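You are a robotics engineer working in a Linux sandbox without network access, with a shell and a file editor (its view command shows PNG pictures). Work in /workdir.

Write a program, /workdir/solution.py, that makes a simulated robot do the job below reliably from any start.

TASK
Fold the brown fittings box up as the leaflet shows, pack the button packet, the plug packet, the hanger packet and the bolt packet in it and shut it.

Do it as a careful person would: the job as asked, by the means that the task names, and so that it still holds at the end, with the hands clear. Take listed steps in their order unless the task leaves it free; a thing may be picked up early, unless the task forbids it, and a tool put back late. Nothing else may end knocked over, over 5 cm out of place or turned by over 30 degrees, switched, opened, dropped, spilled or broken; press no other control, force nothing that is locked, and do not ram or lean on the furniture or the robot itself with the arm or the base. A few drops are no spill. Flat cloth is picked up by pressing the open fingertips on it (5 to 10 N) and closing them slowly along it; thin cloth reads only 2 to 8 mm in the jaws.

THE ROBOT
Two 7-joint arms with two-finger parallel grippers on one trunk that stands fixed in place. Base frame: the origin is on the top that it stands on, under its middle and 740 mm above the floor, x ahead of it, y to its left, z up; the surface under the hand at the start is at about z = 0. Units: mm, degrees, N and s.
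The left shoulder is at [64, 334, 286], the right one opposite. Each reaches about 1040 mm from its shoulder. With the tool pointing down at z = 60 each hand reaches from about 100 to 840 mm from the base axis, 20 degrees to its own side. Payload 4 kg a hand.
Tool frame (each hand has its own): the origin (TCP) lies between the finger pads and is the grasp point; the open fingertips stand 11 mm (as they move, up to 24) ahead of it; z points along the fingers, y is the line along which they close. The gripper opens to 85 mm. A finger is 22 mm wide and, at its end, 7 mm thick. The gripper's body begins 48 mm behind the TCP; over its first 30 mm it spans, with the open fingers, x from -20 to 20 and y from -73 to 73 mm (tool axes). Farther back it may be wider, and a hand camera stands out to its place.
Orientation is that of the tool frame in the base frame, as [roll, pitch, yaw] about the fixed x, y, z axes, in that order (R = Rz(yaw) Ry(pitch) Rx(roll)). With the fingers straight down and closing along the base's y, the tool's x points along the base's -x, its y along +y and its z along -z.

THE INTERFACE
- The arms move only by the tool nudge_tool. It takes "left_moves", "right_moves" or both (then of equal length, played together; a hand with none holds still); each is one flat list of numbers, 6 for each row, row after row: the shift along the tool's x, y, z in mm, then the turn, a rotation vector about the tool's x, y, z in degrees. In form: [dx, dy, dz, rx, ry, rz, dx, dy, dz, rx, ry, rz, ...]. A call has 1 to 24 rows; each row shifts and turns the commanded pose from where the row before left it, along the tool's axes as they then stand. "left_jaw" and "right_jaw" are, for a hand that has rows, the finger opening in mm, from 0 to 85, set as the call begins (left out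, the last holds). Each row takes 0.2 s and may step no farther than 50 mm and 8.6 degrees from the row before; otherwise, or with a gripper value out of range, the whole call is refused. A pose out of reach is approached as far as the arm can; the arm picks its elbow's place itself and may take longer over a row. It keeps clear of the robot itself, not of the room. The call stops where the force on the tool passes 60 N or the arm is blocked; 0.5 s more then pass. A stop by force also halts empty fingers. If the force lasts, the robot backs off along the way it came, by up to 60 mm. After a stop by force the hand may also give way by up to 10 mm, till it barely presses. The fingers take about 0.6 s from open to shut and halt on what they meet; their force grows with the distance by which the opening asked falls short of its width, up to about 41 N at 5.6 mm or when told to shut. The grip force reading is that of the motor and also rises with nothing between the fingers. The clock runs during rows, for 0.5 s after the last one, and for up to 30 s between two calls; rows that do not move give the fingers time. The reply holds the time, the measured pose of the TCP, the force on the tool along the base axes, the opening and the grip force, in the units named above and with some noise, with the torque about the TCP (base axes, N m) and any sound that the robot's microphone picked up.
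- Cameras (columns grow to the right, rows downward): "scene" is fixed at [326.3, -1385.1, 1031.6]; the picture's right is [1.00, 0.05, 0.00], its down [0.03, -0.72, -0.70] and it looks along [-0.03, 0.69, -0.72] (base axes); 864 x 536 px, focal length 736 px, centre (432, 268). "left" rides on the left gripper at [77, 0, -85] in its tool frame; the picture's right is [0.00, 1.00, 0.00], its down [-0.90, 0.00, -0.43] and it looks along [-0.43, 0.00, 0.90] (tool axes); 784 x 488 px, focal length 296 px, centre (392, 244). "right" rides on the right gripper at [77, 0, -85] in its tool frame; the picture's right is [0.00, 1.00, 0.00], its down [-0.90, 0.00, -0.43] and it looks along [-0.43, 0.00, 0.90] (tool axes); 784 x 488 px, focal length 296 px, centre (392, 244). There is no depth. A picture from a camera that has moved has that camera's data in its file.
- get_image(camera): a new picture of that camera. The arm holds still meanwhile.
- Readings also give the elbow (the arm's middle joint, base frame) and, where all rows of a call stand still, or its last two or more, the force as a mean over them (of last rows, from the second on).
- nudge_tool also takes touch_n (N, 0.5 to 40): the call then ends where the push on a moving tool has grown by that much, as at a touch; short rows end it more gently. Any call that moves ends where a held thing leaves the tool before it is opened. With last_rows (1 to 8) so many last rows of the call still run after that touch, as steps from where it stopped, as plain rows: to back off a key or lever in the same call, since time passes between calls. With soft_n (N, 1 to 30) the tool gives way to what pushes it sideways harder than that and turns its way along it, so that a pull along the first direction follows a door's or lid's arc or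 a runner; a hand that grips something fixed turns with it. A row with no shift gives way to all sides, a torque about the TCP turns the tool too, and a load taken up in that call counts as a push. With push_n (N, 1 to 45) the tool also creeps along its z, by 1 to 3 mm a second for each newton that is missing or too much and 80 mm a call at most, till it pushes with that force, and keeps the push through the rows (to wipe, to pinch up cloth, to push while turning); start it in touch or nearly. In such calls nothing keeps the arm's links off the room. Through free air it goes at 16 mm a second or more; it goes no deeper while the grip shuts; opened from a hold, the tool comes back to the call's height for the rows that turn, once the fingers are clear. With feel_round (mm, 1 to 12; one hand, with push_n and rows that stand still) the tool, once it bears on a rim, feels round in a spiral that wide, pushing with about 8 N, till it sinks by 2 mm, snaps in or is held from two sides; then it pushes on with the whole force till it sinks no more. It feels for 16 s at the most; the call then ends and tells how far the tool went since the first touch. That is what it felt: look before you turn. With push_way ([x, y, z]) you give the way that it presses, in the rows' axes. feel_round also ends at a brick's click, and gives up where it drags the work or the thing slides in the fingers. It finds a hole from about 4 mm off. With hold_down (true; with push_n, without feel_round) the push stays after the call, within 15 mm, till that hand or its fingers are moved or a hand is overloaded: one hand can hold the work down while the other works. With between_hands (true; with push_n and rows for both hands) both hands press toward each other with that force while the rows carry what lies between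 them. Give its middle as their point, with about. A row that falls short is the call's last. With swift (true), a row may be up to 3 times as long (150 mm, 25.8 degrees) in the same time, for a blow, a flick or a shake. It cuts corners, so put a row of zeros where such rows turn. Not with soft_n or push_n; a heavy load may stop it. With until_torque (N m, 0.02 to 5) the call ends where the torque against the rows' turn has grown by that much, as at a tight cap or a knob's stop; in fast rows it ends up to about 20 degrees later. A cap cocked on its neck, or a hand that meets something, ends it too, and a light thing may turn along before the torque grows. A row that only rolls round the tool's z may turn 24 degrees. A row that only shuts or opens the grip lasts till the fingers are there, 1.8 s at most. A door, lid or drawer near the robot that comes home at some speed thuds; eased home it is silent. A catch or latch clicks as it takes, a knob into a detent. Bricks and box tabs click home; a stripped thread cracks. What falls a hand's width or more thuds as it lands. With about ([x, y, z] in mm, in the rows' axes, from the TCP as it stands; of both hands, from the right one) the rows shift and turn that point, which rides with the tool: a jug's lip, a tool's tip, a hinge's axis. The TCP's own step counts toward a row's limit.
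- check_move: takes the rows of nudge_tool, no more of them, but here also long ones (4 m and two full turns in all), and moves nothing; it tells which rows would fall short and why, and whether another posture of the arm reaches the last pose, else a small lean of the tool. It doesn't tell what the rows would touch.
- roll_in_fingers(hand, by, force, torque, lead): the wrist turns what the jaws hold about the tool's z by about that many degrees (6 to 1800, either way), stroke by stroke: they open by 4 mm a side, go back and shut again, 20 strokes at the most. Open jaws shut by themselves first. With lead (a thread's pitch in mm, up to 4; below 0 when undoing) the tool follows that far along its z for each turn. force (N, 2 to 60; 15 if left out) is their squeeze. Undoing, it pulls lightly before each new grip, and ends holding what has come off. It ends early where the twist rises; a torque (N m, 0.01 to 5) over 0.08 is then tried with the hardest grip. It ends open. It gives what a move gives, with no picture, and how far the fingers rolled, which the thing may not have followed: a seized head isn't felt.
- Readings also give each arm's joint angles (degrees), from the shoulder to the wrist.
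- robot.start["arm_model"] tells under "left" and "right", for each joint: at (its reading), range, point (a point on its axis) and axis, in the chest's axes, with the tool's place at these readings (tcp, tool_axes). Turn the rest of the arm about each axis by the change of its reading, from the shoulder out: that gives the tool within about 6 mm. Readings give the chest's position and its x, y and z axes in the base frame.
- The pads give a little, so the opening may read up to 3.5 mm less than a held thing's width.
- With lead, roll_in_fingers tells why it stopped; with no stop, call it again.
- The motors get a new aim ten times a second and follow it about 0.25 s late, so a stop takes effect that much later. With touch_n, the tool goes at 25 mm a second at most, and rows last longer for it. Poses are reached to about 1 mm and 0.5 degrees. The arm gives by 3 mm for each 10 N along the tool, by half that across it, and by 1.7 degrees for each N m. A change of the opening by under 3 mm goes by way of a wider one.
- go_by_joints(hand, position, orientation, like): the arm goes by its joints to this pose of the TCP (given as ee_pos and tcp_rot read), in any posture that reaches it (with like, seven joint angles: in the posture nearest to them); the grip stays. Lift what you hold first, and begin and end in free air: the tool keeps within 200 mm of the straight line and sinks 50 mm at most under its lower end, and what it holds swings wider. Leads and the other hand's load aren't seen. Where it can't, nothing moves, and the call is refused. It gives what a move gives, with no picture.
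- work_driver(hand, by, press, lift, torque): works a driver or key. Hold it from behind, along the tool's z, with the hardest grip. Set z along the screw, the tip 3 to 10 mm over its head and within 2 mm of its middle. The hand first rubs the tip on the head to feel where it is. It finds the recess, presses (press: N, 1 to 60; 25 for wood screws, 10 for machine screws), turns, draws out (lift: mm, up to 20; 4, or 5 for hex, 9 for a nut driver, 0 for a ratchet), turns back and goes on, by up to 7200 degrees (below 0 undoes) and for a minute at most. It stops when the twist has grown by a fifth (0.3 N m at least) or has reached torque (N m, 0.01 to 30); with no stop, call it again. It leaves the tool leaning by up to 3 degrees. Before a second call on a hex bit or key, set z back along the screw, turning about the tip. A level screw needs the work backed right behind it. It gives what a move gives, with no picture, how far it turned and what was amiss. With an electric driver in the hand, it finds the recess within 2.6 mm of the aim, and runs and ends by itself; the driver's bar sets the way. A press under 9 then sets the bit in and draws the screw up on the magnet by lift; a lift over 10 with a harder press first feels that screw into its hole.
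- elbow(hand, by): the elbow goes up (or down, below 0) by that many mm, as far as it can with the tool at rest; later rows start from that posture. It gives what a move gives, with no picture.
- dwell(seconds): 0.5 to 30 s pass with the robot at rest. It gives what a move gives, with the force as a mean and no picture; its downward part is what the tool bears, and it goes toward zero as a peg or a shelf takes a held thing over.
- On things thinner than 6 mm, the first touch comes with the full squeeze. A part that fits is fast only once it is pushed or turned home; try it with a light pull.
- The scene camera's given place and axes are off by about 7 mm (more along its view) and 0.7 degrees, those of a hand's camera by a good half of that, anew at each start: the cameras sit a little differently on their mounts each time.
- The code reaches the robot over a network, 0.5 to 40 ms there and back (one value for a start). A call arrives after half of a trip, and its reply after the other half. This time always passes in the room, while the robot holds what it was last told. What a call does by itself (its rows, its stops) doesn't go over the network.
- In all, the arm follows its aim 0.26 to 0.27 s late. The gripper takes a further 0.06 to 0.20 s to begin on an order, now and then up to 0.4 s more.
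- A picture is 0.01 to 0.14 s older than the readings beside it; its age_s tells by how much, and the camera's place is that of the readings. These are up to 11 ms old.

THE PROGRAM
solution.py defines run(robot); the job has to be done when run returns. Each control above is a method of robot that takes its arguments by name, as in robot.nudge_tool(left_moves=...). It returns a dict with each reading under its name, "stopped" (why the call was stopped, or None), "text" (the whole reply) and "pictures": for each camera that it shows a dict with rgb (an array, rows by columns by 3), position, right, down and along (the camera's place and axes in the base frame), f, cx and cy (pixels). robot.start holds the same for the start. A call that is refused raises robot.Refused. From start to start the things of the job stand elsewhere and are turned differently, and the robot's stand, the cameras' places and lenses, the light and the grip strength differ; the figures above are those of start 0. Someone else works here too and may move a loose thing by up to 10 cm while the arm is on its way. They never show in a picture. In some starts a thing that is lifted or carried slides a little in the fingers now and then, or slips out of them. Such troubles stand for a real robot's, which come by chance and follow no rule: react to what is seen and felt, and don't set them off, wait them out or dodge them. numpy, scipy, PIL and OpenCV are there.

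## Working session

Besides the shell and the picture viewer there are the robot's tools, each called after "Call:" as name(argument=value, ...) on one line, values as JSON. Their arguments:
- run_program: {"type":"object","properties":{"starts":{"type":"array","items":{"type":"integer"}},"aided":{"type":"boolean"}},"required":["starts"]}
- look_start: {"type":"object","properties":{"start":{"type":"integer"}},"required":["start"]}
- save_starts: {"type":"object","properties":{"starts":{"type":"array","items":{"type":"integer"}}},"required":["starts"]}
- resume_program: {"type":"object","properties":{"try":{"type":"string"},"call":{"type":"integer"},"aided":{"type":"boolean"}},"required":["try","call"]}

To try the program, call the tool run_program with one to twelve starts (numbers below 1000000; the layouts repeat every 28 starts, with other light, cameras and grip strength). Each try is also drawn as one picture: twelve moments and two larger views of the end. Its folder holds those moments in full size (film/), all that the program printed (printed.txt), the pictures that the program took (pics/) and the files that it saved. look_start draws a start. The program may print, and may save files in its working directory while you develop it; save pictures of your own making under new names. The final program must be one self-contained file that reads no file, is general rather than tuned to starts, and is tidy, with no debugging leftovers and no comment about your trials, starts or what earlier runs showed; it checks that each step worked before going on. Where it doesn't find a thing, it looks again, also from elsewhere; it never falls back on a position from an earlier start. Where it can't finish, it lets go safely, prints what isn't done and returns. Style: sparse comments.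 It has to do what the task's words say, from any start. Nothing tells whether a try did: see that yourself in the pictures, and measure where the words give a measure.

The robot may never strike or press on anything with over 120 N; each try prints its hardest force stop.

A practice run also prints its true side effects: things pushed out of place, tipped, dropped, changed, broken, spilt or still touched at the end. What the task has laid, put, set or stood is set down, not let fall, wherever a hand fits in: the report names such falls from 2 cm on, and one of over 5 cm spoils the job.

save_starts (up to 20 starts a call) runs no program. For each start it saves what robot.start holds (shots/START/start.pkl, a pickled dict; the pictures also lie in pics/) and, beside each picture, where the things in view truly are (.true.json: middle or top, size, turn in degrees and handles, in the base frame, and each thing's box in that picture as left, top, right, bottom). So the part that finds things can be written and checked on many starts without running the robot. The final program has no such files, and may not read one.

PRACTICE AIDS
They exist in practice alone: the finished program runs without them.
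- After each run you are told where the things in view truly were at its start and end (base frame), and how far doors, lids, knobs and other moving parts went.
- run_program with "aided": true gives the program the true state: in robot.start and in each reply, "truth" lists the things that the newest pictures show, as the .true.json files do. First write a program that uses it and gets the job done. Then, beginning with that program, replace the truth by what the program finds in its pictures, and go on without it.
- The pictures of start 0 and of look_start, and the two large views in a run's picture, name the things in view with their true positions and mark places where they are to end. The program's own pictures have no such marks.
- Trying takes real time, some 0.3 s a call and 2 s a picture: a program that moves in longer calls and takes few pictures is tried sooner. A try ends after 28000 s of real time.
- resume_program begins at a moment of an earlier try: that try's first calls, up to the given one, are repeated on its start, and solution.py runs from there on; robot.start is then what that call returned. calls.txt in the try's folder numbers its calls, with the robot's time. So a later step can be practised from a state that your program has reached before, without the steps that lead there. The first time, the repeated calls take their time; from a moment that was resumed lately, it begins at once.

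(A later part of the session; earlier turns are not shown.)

```bash
cd /workdir && cat dev/tail.py && cat build && wc -l src/*.py
```

```text
# ======== development only
import pickle as _pk, time as _time, traceback as _tb, os as _os
np.set_printoptions(precision=1, suppress=True, linewidth=250)
_log = open('log.txt', 'w'); _S = dict(job=None, calls=0, truth={}, pics=0)
def _things(r):
    t = r.get('truth') or []
    return {x['name'].replace('brown fittings box', '').strip() or 'box': x for x in (t['things'] if isinstance(t, dict) else t)}
def _trueplace(T):
    b = T['box']; ys = [wrap(atan(T[n]['axis'][1], T[n]['axis'][0]) - sg - b['yaw']) for n, sg in (('front wall', 180), ('back wall', 0), ('left side', 90), ('right side', -90)) if n in T]
    return vec(*b['centre'][:2], b['yaw'] + (np.mean(ys) / 2 if ys else 0))
def _f(v):
    if isinstance(v, (float, np.floating)): return '%.2f' % v if abs(v) < 3 else '%.1f' % v
    if isinstance(v, np.ndarray): return '[' + ' '.join('%.0f' % a if abs(a) > 9.9 else '%.1f' % a for a in v.ravel()) + ']'
    if isinstance(v, (tuple, list)): return '(' + ' '.join(map(_f, v)) + ')'
    return str(v)
def note(*a, arm=None, fit=None, job=None, views=None, trace=False):
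    if job: _S['job'] = job
    job = _S['job']; T = _S['truth']; out = [_f(v) for v in a]; g = lambda v: ' '.join('%.0f' % x for x in v)
    if arm:
        H = arm.here(); out += ['| tip', g(H[:3, 3] + H[:3, 2] * 24), 'e', g((arm.measured() - arm.aim)[:3, 3] @ arm.frame[:3, :3]), 'F', g(arm.force()), 'w', str(arm.width())]
        now = {''.join(w[0] for w in n.split()): round(t['now']) for n, t in sorted(T.items()) if 'now' in t}; old = _S.setdefault('ang', {})
        out += [f'{k}={v}' for k, v in now.items() if abs(v - old.get(k, 0)) > 1]; old.update({k: v for k, v in now.items() if abs(v - old.get(k, 0)) > 1})
        if 'box' in T: out += ['box', _f(place_of(inv(arm.frame) @ planar(_trueplace(T))))] + (['tilt%.0f' % T['box']['tilt']] if T['box']['tilt'] > 1 else [])
    if fit:
        out += ['doubt %.2f share %.2f' % (fit.doubt, fit.share), 'pic%d' % _S['pics']]
        if 'box' in T: out += ['ERR', _f(place_of(inv(planar(_trueplace(T))) @ planar(fit.place)))]
    if a[0] == '==' or trace: out += ['call', str(_S['calls']), 't', str(job.rig.reply['time']), 'cpu %.0f' % _time.process_time()]
    if a[0] == '==':
        m = job.rig.mounts
        _pk.dump(dict(done=job.done, packets={k: tuple(v) for k, v in job.packets.items()}, room=(job.room.table, job.room.leaflet), place=job.place, mounts=m.__dict__, clicks=job.rig.clicks, grid=(job.planner.corner, job.planner.packer), arms={h: (x.aim, x.jaw) for h, x in job.arms.items()}), open('state%d.pkl' % _S['calls'], 'wb'))
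    if fit: _S.setdefault('fits', []).append((_S['pics'], job.done, job.place, tuple(fit[:3]), _trueplace(T) if 'box' in T else None)); _pk.dump(_S['fits'], open('fits.pkl', 'wb'))
    if trace: out += [' < '.join(f'{f.name}' for f in _tb.extract_tb(a[1].__traceback__)[::-1][:4])]
    print(*out, file=_log, flush=True)
    if trace:
        _S['fails'] = _S.get('fails', 0) + 1
        if _S['fails'] >= MAXFAIL: raise SystemExit
    if a[0] == '==' and UNTIL in job.done: raise SystemExit
class _Spy:
    def __init__(s, r): s._r = r; s.start = r.start; s.Refused = r.Refused; _S['truth'] = _things(r.start)
    def __getattr__(s, n):
        def f(**k):
            try: r = getattr(s._r, n)(**k)
            except s._r.Refused as e: print('REFUSED', n, str(e)[:200], file=_log, flush=True); raise
            _S['calls'] += 1; _S['pics'] += n == 'get_image'; _S['truth'] = _things(r)
            if r.get('heard'): print('HEARD', r['heard'], file=_log, flush=True)
            if r.get('stopped') and 'was asked' not in r['stopped'] and 'left the tool' not in r['stopped']: print('STOP', _S['calls'], r['stopped'][:150], file=_log, flush=True)
            for key in r:
                if 'out of reach' in key: print('SHORT', _S['calls'], r[key], file=_log, flush=True)
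            return r
        return f
_run = run
def run(robot):
    if STATE:
        st = _pk.loads(STATE)
        def survey(job):
            job.done, job.place, job.room = st['done'], st['place'], Room(*st['room']); job.packets = {k: Sighting(*v) for k, v in st['packets'].items()}
            job.rig.mounts.__dict__.update(st['mounts']); job.rig.clicks = st['clicks']
            for h, (aim, jaw) in st['arms'].items(): x = job.arms[h]; x.aim, x.jaw, x.ordered_jaw = aim, jaw, jaw
            job.planner = Planner(job.room, *st['grid'])
        Job.survey = survey; _S['calls'] = CALL0
    try: _run(_Spy(robot))
    except SystemExit: pass
    except Exception: print(_tb.format_exc(), file=_log, flush=True)
    print('END t', _S['job'].rig.reply['time'], 'cpu %.0f' % _time.process_time(), file=_log, flush=True)
#!/usr/bin/env python3
# build [final] [until=name] [fails=n] [state=RUN:CALL]
import sys,glob,re
a=dict((x.split('=')+[1])[:2] for x in sys.argv[1:])
s=''.join(open(f).read() for f in sorted(glob.glob('/workdir/src/[a-y]_*.py')))
if 'final' in a: s=''.join(l for l in s.splitlines(True) if not l.lstrip().startswith('note('))
else:
    st,c=None,0
    if 'state' in a:
        r,c=a['state'].split(':'); st=open(glob.glob(f'/workdir/runs/{r}/state{c}.pkl')[0],'rb').read()
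    s+=f"\n\nUNTIL={a.get('until')!r}; MAXFAIL={a.get('fails',4)}; CALL0={c}; STATE={st!r}\n"+open('/workdir/dev/tail.py').read()
compile(s,'s','exec'); open('/workdir/solution.py','w').write(s); print(len(s.splitlines()),'lines')
  243 src/a_geom.py
  118 src/b_box.py
  289 src/c_vision.py
  224 src/d_arms.py
  402 src/e_ways.py
  207 src/f_plan.py
  451 src/g_job.py
 1934 total
```

```bash
cd /workdir && cat src/g_job.py
```

```text
# ---------------------------------------------------------------- the job

Grasp = namedtuple("Grasp", "score hand jaw width poses")


class Job:
    def __init__(self, robot):
        self.rig = Rig(robot)
        self.arms = {hand: Arm(self.rig, hand) for hand in HANDS}
        self.done, self.packets, self.owners, self.holding = frozenset(), {}, {}, {}
        self.room = self.place = self.planner = None
        self.barred = set()

    @property
    def shape(self):
        return shape_after(self.done)

    # -------- looking

    def survey(self):
        """Looks all round from above the furniture, and finds the table, the leaflet, the blank and the packets."""
        spots, views = {}, [View(*item, self.rig.mounts) for item in self.rig.reply["pictures"].items()]
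        for hand, arm in self.arms.items():
            T, foot = arm.measured(), SHOULDER[hand] * (1, 1, 0)
            out = vec(min(T[0, 3], 310), T[1, 3], 0) - foot
            spots[hand] = foot + unit(out) * np.clip(norm(out), 250, 450) + Z * 420, atan(out[1], out[0])
            arm.move(raised(T, 350 - T[2, 3]), pose(spots[hand][0], T[:3, :3]), step=45)
        for rolls in ((-135, -45, 45, 135), (165, 90, 0, -90)):
            for roll in rolls:
                for hand, arm in self.arms.items():
                    arm.jump(pointing(*spots[hand], roll=roll))
                views += self.rig.look(*HANDS)
            views += self.rig.look("scene")
            table_score, table = find_table(views)
            leaflet_score, leaflet, table = find_leaflet(views, table)
            note("room", table_score, table, leaflet_score, leaflet)
            if table_score > 0.1 and leaflet_score > 0.45:
                break
        else:
            raise Failed("the table and the leaflet weren't both found")
        self.room = Room(table, leaflet)
        for camera in CAMERAS:
            self.rig.mounts.white[camera] = table_white([view for view in views if view.camera == camera], self.room)
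        fit = self.find_box(views[3:])
        self.rig.mounts.offsets, self.rig.mounts.certainty = fit.offsets, fit.certainty
        for name in PACKETS:
            self.find_packet(name, views[3:])
        self.planner = Planner(self.room, self.place)

    def lookouts(self, *spots):
        """Views of these spots from one side after another."""
        for toward, spot in product((0, 90, 270, 180, 45, 315), spots):
            tip = vec(spot[0] + 110 * cos(toward), spot[1] + 110 * sin(toward), 220)
            options = [(self.room.margin(hand, T[None], [np.eye(4)], 85)[0], hand, T) for hand in HANDS
                       for T in (pointing(tip, toward, lean) for lean in (0, 15, -15))]
            margin, hand, T = max(options, key=lambda option: min(option[0], 30))
            if margin > 10:
                self.travel(self.arms[hand], T)
                yield self.rig.look(hand, "scene")

    def find_box(self, views):
        """Finds the box wherever it is now."""
        spots = [self.room.table if self.place is None else self.place]
        for more in chain([[]], self.lookouts(*spots)):
            views = views + more
            guesses = [self.place, find_card(views, self.shape, self.room)[1]]
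            fits = [fit_card(views, self.shape, guess, (25, 12, 6, 3)) for guess in guesses if guess is not None]
            fit = max(fits, key=lambda fit: fit.share, default=None)
            note("find_box", [(f.place, f.doubt, f.share) for f in fits], fit=fit)
            if fit and fit.share > 0.4 and fit.doubt < 1.5:
                self.place = fit.place
                return fit
        raise Failed("the box wasn't found")

    def check_box(self, *cameras):
        """Corrects the box's place, which must be about right."""
        views = self.rig.look(*cameras)
        fit = fit_card(views, self.shape, self.place, (12, 6, 3))
        note("check_box", fit.place - self.place, fit=fit, job=self, views=views)
        if fit.share < 0.35 or norm((fit.place - self.place) * (1, 1, 3)) > 14:
            raise Failed("the box isn't where it was")
        self.place = fit.place
        return views

    def find_packet(self, name, views, *spots):
        spots += (*(sighting.place for sighting in self.packets.values()), self.place)
        for more in chain([views], self.lookouts(*spots)):
            sighting = min((find_packet(view, name, self.room) for view in more), key=lambda found: found.error)
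            note("packet", name, sighting)
            if sighting.error < 6:
                self.packets[name] = sighting
                return
        raise Failed(f"the {name} packet wasn't found")

    # -------- getting about

    def travel(self, arm, T, make_room=True):
        other, into_box = self.arms[OTHER[arm.hand]], inv(planar((0, 0, 0) if self.place is None else self.place))

        def gap(posture):
            height = (posture.centres[..., 2] - posture.radii).min(-1) - 62
            return np.min([height, self.room.gap(posture), posture.gap(other.posture()),
                           self.shape.gap(apply(into_box, posture.centres), posture.radii)], 0)

        if norm(difference(arm.aim, T)) < 0.5:
            return
        make_room = make_room and other.hand not in self.holding
        if Posture(arm.hand, T, 85 * make_room).gap(other.posture()) > (10 if make_room else -5):
            for refused in range(5):
                route = next(islice(arm.routes(T, gap), refused, None), None)
                if route is None:
                    break
                with suppress(Refused):
                    for via in route:
                        arm.jump(via)
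                    return
                note("refused", arm.hand, len(route), arm.reading("joint angles"), Posture(arm.hand, via).joints, other.reading("joint angles"))
        if not make_room:
            raise NoWay(f"the {arm.hand} arm found no way")
        self.rest(other, [arm.measured(), T])
        self.travel(arm, T, False)

    def rest(self, arm, poses):
        """Takes an arm as far as the room allows from the other's way through these poses."""
        hand, joints = arm.hand, Posture(OTHER[arm.hand], np.array(poses)).joints
        passing = forward(OTHER[hand], np.linspace(joints[:-1], joints[1:], 2 + 8 // len(poses)).reshape(-1, 7))
        rests = np.array([pointing(SHOULDER[hand] + vec(far * cos(a), far * sin(a), high), a)
                          for a in np.arange(-60, 161, 10) * MIRROR[hand] for far in (270, 370) for high in (120, -100)]
                         + [pointing(SHOULDER[hand] + vec(170 * cos(a), 170 * sin(a), 200), a)
                            for a in np.arange(-150, 1, 10) * MIRROR[hand]])
        apart = Posture(hand, rests[:, None], 85).gap(Posture(OTHER[hand], passing[None], 85)).min(1)
        scores = np.minimum(apart, 130) - 0.02 * norm(rests[:, :3, 3] - arm.measured()[:3, 3], axis=1)
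        scores[self.room.margin(hand, rests, [np.eye(4)], 85) < 12] = -np.inf
        for T in rests[np.argsort(-scores)[:6]]:
            with suppress(NoWay):
                return self.travel(arm, T, False)

    def keep_apart(self, arm, poses, least=50):
        other = self.arms[OTHER[arm.hand]]
        if Posture(arm.hand, np.array(poses), 85).gap(other.posture()).min() < least:
            self.rest(other, [arm.measured(), *poses])

    def hover(self, arm, frame, way):
        arm.grip(min(arm.jaw, way.jaw))
        self.travel(arm, frame @ way.poses[0])
        arm.frame = frame
        arm.settle(way.jaw)

    def approach(self, arm, way):
        """Brings a hand to where a way begins, checking the box's place from there."""
        self.hover(arm, planar(self.place), way)
        self.check_box(arm.hand, *self.holding, "scene")
        arm.frame = planar(self.place)
        arm.move(way.poses[0])

    def take_hold(self, arm, hold):
        self.approach(arm, hold)
        self.holding[arm.hand] = hold
        hold.perform(arm)

    def release(self, arm):
        self.keep_apart(arm, [raised(arm.measured(), 100)], 5)
        self.holding.pop(arm.hand).release(arm)

    def let_go(self):
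        """Takes both hands up and off the work."""
        for arm in sorted(self.arms.values(), key=lambda arm: arm.hand in self.holding):
            with suppress(Failed):
                arm.frame, T = np.eye(4), arm.measured()
                if arm.jaw < arm.width() - 1:
                    arm.grip(min(arm.width() + 16, 85))
                if T[2, 3] < HOVER + 15:
                    arm.move(raised(arm.aim, HOVER + 30 - T[2, 3]), step=10)
        self.holding.clear()

    # -------- moving the box

    def carry(self, move):
        arm, grasp = self.arms[move.hand], move.grasp
        self.keep_apart(arm, [planar(self.place) @ grasp.poses[0], *planar(move.path) @ grasp.poses[1]])
        self.take_hold(arm, grasp)
        path = self.planner.path(self.done, self.place, move)
        turned = np.cumsum(np.abs(np.diff(path[:, 2]))) // 30
        for part in np.unique(turned):
            places = path[1:][turned == part]
            arm.move(*inv(arm.frame) @ planar(places) @ grasp.poses[1])
            self.place, arm.frame = places[-1], planar(places[-1])
            note("  carried", self.place, arm.reading("joint angles"), arm=arm)
            grasp.check(arm)
            arm.raise_elbow()
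        self.release(arm)

    def drag(self, move):
        """Draws the flat blank along under the fingertips, which slip on it by about a third."""
        for _ in range(14):
            path = self.planner.path(self.done, self.place, move) * (1, 1, 0)
            if norm(path[-1] - path[0]) < 6:
                return
            shift = next(end - path[0] for k, end in reversed(list(enumerate(path))) if k == 1 or (
                norm(end - path[0]) < 130 and segment_distance(path[:k], path[0], end).max() < 6))
            frames = planar(self.place + np.outer((-0.24, 0.5, 1.24), shift))
            margin, hand, press = max(
                ((self.room.margin(hand, frames, press.poses, 0).min(), hand, press)
                 for press, hand in product(DRAGS, HANDS)), key=lambda it: min(it[0], 25) - it[2].lean / 8)
            if margin <= 0:
                raise Failed("no hand can reach to drag the blank")
            arm = self.arms[hand]
            self.keep_apart(arm, frames @ press.poses[1])
            self.hover(arm, frames[0], press)
            press.drag(arm, 1.48 * shift @ frames[0, :3, :3])
            self.place = self.place + shift
            note("dragged", hand, press.lean, shift, self.place)
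            self.find_box(self.rig.look(hand, "scene"))

    # -------- the packets

    def packet_grasp(self, name, hand, skews, rolls):
        place, size = self.packets[name][1:]
        others = [apply(planar(other.place), outline(block(other.size, 0)[[0, 2, 6, 4], :2], 6)[0] + Z * other.size[2])
                  for key, other in self.packets.items() if key != name]
        tree, best = cKDTree(np.vstack(others + [-Z * 1000])), Grasp(0, *[None] * 4)
        for skew, roll, spare in product(skews, rolls, (26, 12)):
            width = size[0 if roll % 180 else 1]
            jaw = min(width + spare, 85)
            T = pointing(Z * max(6, 3 + 11 * abs(sin(skew))), roll, skew, jaw=width)
            posture, poses = Posture(hand, planar(place) @ T, jaw), [raised(T, HOVER), T]
            near = min((tree.query(posture.centres)[0] - posture.radii).min(),
                       self.shape.gap(apply(inv(planar(self.place)), posture.centres), posture.radii))
            score = min(self.room.margin(hand, planar([place]), poses, jaw)[0], 3 * (near + 3),
                        AMPLE - abs(skew) / 10 - (26 - jaw + width) / 3)
            if score > best.score:
                best = Grasp(score, hand, jaw, width, poses)
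        return best

    def packing_grasp(self, name, hand=None):
        return self.packet_grasp(name, hand or self.owners[name], (0,), (0, 180))

    def any_grasp(self, name, hand=None):
        return self.packet_grasp(name, hand or self.owners[name], (0, 14, -14, 28, -28, 42, -42), (0, 180, 90, 270))

    def share_out(self):
        """Decides which hand sees to which packet: all to one hand if that is about as easy."""
        ease = {hand: {name: self.any_grasp(name, hand).score + min(self.packing_grasp(name, hand).score, 10)
                       for name in self.packets} for hand in HANDS}
        main = max(HANDS, key=lambda hand: sum(ease[hand].values()))
        self.owners = {name: main if ease[main][name] > ease[OTHER[main]][name] / 2 else OTHER[main]
                       for name in self.packets}
        self.done = self.done.union(PACKING) - {("pack", hand) for hand in self.owners.values()}

    def aim_at_packet(self, name, choose):
        """Hovers over a packet till it is seen to lie where the hand will close."""
        for _ in range(4):
            grasp, expected = choose(name), self.packets[name]
            if not grasp.hand:
                raise Failed(f"there is no room to grip the {name} packet")
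            arm = self.arms[grasp.hand]
            self.keep_apart(arm, planar(expected.place) @ np.array(grasp.poses))
            self.hover(arm, planar(expected.place), grasp)
            self.find_packet(name, self.rig.look(arm.hand), expected.place)
            off = self.packets[name].place - expected.place
            off[2] = wrap(2 * off[2]) / 2
            if norm(off) < 9 and norm(arm.measured()[:3, 3] - (arm.frame @ grasp.poses[0])[:3, 3]) < 9:
                arm.frame = planar(expected.place + off)
                return arm, grasp
        raise Failed(f"the {name} packet wasn't seen clearly")

    def shift_packet(self, name, arm, grasp, target, into_box=False):
        """Picks a packet up and sets it down with its frame at target."""
        def held():
            return abs(arm.width() - grasp.width) < 8

        def set_down():
            with suppress(Failed):
                arm.land(grasp.poses[1])
            note("  put", name, arm=arm)
            kept = held()
            arm.grip(min(grasp.width + 10, 85))
            arm.move(raised(arm.here(), 40), grasp.poses[0])
            return kept

        arm.move(raised(grasp.poses[1], 70))
        arm.lower(grasp.poses[1])
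        arm.grip(0)
        note("  picked", name, arm=arm)
        if not held():
            raise Failed(f"the {name} packet isn't between the fingers")
        try:
            arm.move(grasp.poses[0], step=20)
            self.travel(arm, target @ grasp.poses[0])
            if into_box and held():
                target = inv(planar(self.place)) @ target
                self.check_box(arm.hand, "scene")
                target = planar(self.place) @ target
        except Failed:
            if held():
                self.travel(arm, arm.frame @ grasp.poses[0])
                set_down()
            raise
        arm.frame = target
        arm.move(grasp.poses[0])
        if not (held() and set_down()):
            raise Failed(f"the {name} packet slipped")
        self.packets[name] = self.packets[name]._replace(place=place_of(target))

    def swept_gap(self, actions):
        """Gives a function for the distance of points from the table area that the actions need."""
        free, corner, cell = np.ones((500, 560), np.uint8), vec(-1000, -1400), 5
        for done, place, action in actions:
            points, places = shape_after(done).shadow, [place]
            if isinstance(action, Move):
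                places += list(action.path)
            else:
                points = np.vstack([points, step_for(action).trodden])
            for spots in apply(planar(places), points):
                cv2.fillConvexPoly(free, cv2.convexHull(np.int32((spots[:, 1::-1] - corner[::-1]) / cell + 0.5)), 0)
        distance = ndimage.distance_transform_edt(free) * cell
        return lambda points: distance[tuple(np.int32((points[:, :2] - corner) / cell + 0.5).T)]

    def free_spot(self, name, grasp, actions):
        """A place for a packet, out of the way of as many of the actions as can be, and how many those are."""
        places = vec(*product(range(-400, 900, 20), range(-1000, 1001, 20), range(0, 360, 60)))
        places = places[(self.room.on_table(places) > 60) & (self.room.furniture_gap(places * (1, 1, 0)) > 60)]
        poses = grasp.poses + [pointing(Z * z) for z in (6, HOVER)]
        apart = [norm((places - other.place)[:, :2], axis=1) - 75 for key, other in self.packets.items() if key != name]
        room = np.min([self.room.margin(grasp.hand, planar(places), poses, 85), *apart], 0)
        far = norm((places - self.packets[name].place)[:, :2], axis=1)
        for count in range(len(actions), 0, -1):
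            scores = np.minimum(room, self.swept_gap(actions[:count])(places) - 55)
            if scores.max() > 12:
                return count, places[np.where(scores > 12, np.minimum(scores, 35) - 0.04 * far, -np.inf).argmax()]
        return 0, None

    def park(self, name, actions):
        grasps = [self.any_grasp(name, hand) for hand in (self.owners[name], OTHER[self.owners[name]])]
        hand = max(grasps, key=lambda grasp: grasp.score > 0 and self.free_spot(name, grasp, actions)[0]).hand
        arm, grasp = self.aim_at_packet(name, partial(self.any_grasp, hand=hand))
        count, place = self.free_spot(name, grasp, actions)
        if not count:
            raise Failed(f"there is no free spot for the {name} packet")
        note("park", name, hand, grasp.score, place, grasp.score, len(actions) - count)
        self.keep_apart(arm, planar(place) @ np.array(grasp.poses))
        self.shift_packet(name, arm, grasp, planar(place))

    def in_box(self, name):
        corners = apply(inv(planar(self.place)) @ planar(self.packets[name].place), block(self.packets[name].size, 0))
        return (np.abs(corners[:, :2]) < (SIDE_X + 5, END_Y + 2)).all()

    def in_the_way(self, actions):
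        """The packets which the first action comes near and which can't stay where they are."""
        first, later = self.swept_gap(actions[:1]), self.swept_gap(actions)
        waiting = []
        for name, (_, place, size) in self.packets.items():
            corners = apply(planar(place), block(size, 0))
            soon = first(corners).min() < 70 or actions[0][2] == ("pack", self.owners[name])
            if soon and (later(corners).min() < 18 or self.packing_grasp(name).score < 5):
                waiting.append(name)
        return waiting

    def pack(self, hand):
        while names := [name for name in self.packets if self.owners[name] == hand]:
            name = max(names, key=lambda name: self.packing_grasp(name).score)
            arm, grasp = self.aim_at_packet(name, self.packing_grasp)
            slots = raised(planar(self.place) @ planar([(*SLOTS[name], yaw) for yaw in (0, 180)]), CARD)
            slot = slots[self.room.margin(arm.hand, slots, grasp.poses, 48).argmax()]
            self.keep_apart(arm, slot @ np.array(grasp.poses))
            self.shift_packet(name, arm, grasp, slot, into_box=True)
            del self.packets[name]
        if not self.packets:
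            self.check_packed()

    def check_packed(self):
        views = next(self.lookouts(self.place))
        for name in PACKETS:
            self.find_packet(name, views)
            if self.in_box(name):
                del self.packets[name]
        if self.packets:
            raise Failed("not all packets are in the box")

    # -------- the steps

    def fold(self, name, hand, way, hold):
        arm, other = self.arms[hand], self.arms[OTHER[hand]]
        self.keep_apart(other, planar(self.place) @ np.array(hold.poses))
        self.take_hold(other, hold)
        self.approach(arm, way)
        way.perform(arm, *((other, hold) if name == "lid" else ()))
        self.release(other)
        before, after = self.shape, shape_after(self.done | {name})
        if name not in ("front", "back") and shows_card(self.rig.look(hand, "scene"), before.points_on(name), after,
                                                        planar(self.place)):
            raise Failed("the panel is still seen where it was")

    def advance(self):
        """Plans the rest of the job and does the first thing in that plan."""
        self.share_out()
        choices = {name: best_options(self.room, name, planar([self.place]), 1, self.barred)[1][0]
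                   for name in next_steps(self.done)}
        actions = self.planner.plan(self.done, self.place, [name for name in choices if choices[name]])
        action, waiting = actions[0][2], self.in_the_way(actions)
        if waiting:
            return self.park(max(waiting, key=lambda name: self.any_grasp(name).score), actions)
        note("==", action if not isinstance(action, Move) else (action.hand, action.target), job=self)
        if isinstance(action, Move):
            (self.carry if action.grasp else self.drag)(action)
            self.barred.clear()
        elif action in PACKING:
            self.pack(action[1])
        else:
            try:
                self.fold(action, *choices[action])
                self.done |= {action}
            except NoWay:
                note("barred")
                self.barred.add(choices[action])
                self.let_go()

    def finish(self):
        self.survey()
        lost, failures = False, 0
        for _ in range(80):
            try:
                if lost:
                    self.find_box(self.rig.look(*CAMERAS))
                    views = self.rig.look(*CAMERAS)
                    for name in self.packets:
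                        self.find_packet(name, views, self.packets[name].place)
                lost = False
                self.advance()
            except Failed as failure:
                note("FAILED", failure, trace=True)
                lost, failures = True, failures + 1
                if failures > 12:
                    raise
                print(f"Trying again: {failure}")
                self.let_go()
            if not next_steps(self.done):
                return
        raise Failed("the job took too many steps")


def run(robot):
    job = Job(robot)
    note("start", job=job)
    try:
        job.finish()
    except Failed as failure:
        left = [name for name in sum(PHASES, []) if name not in job.done]
        print(f"Not finished: {failure}. Steps not done: {left}")
    finally:
        job.let_go()
```

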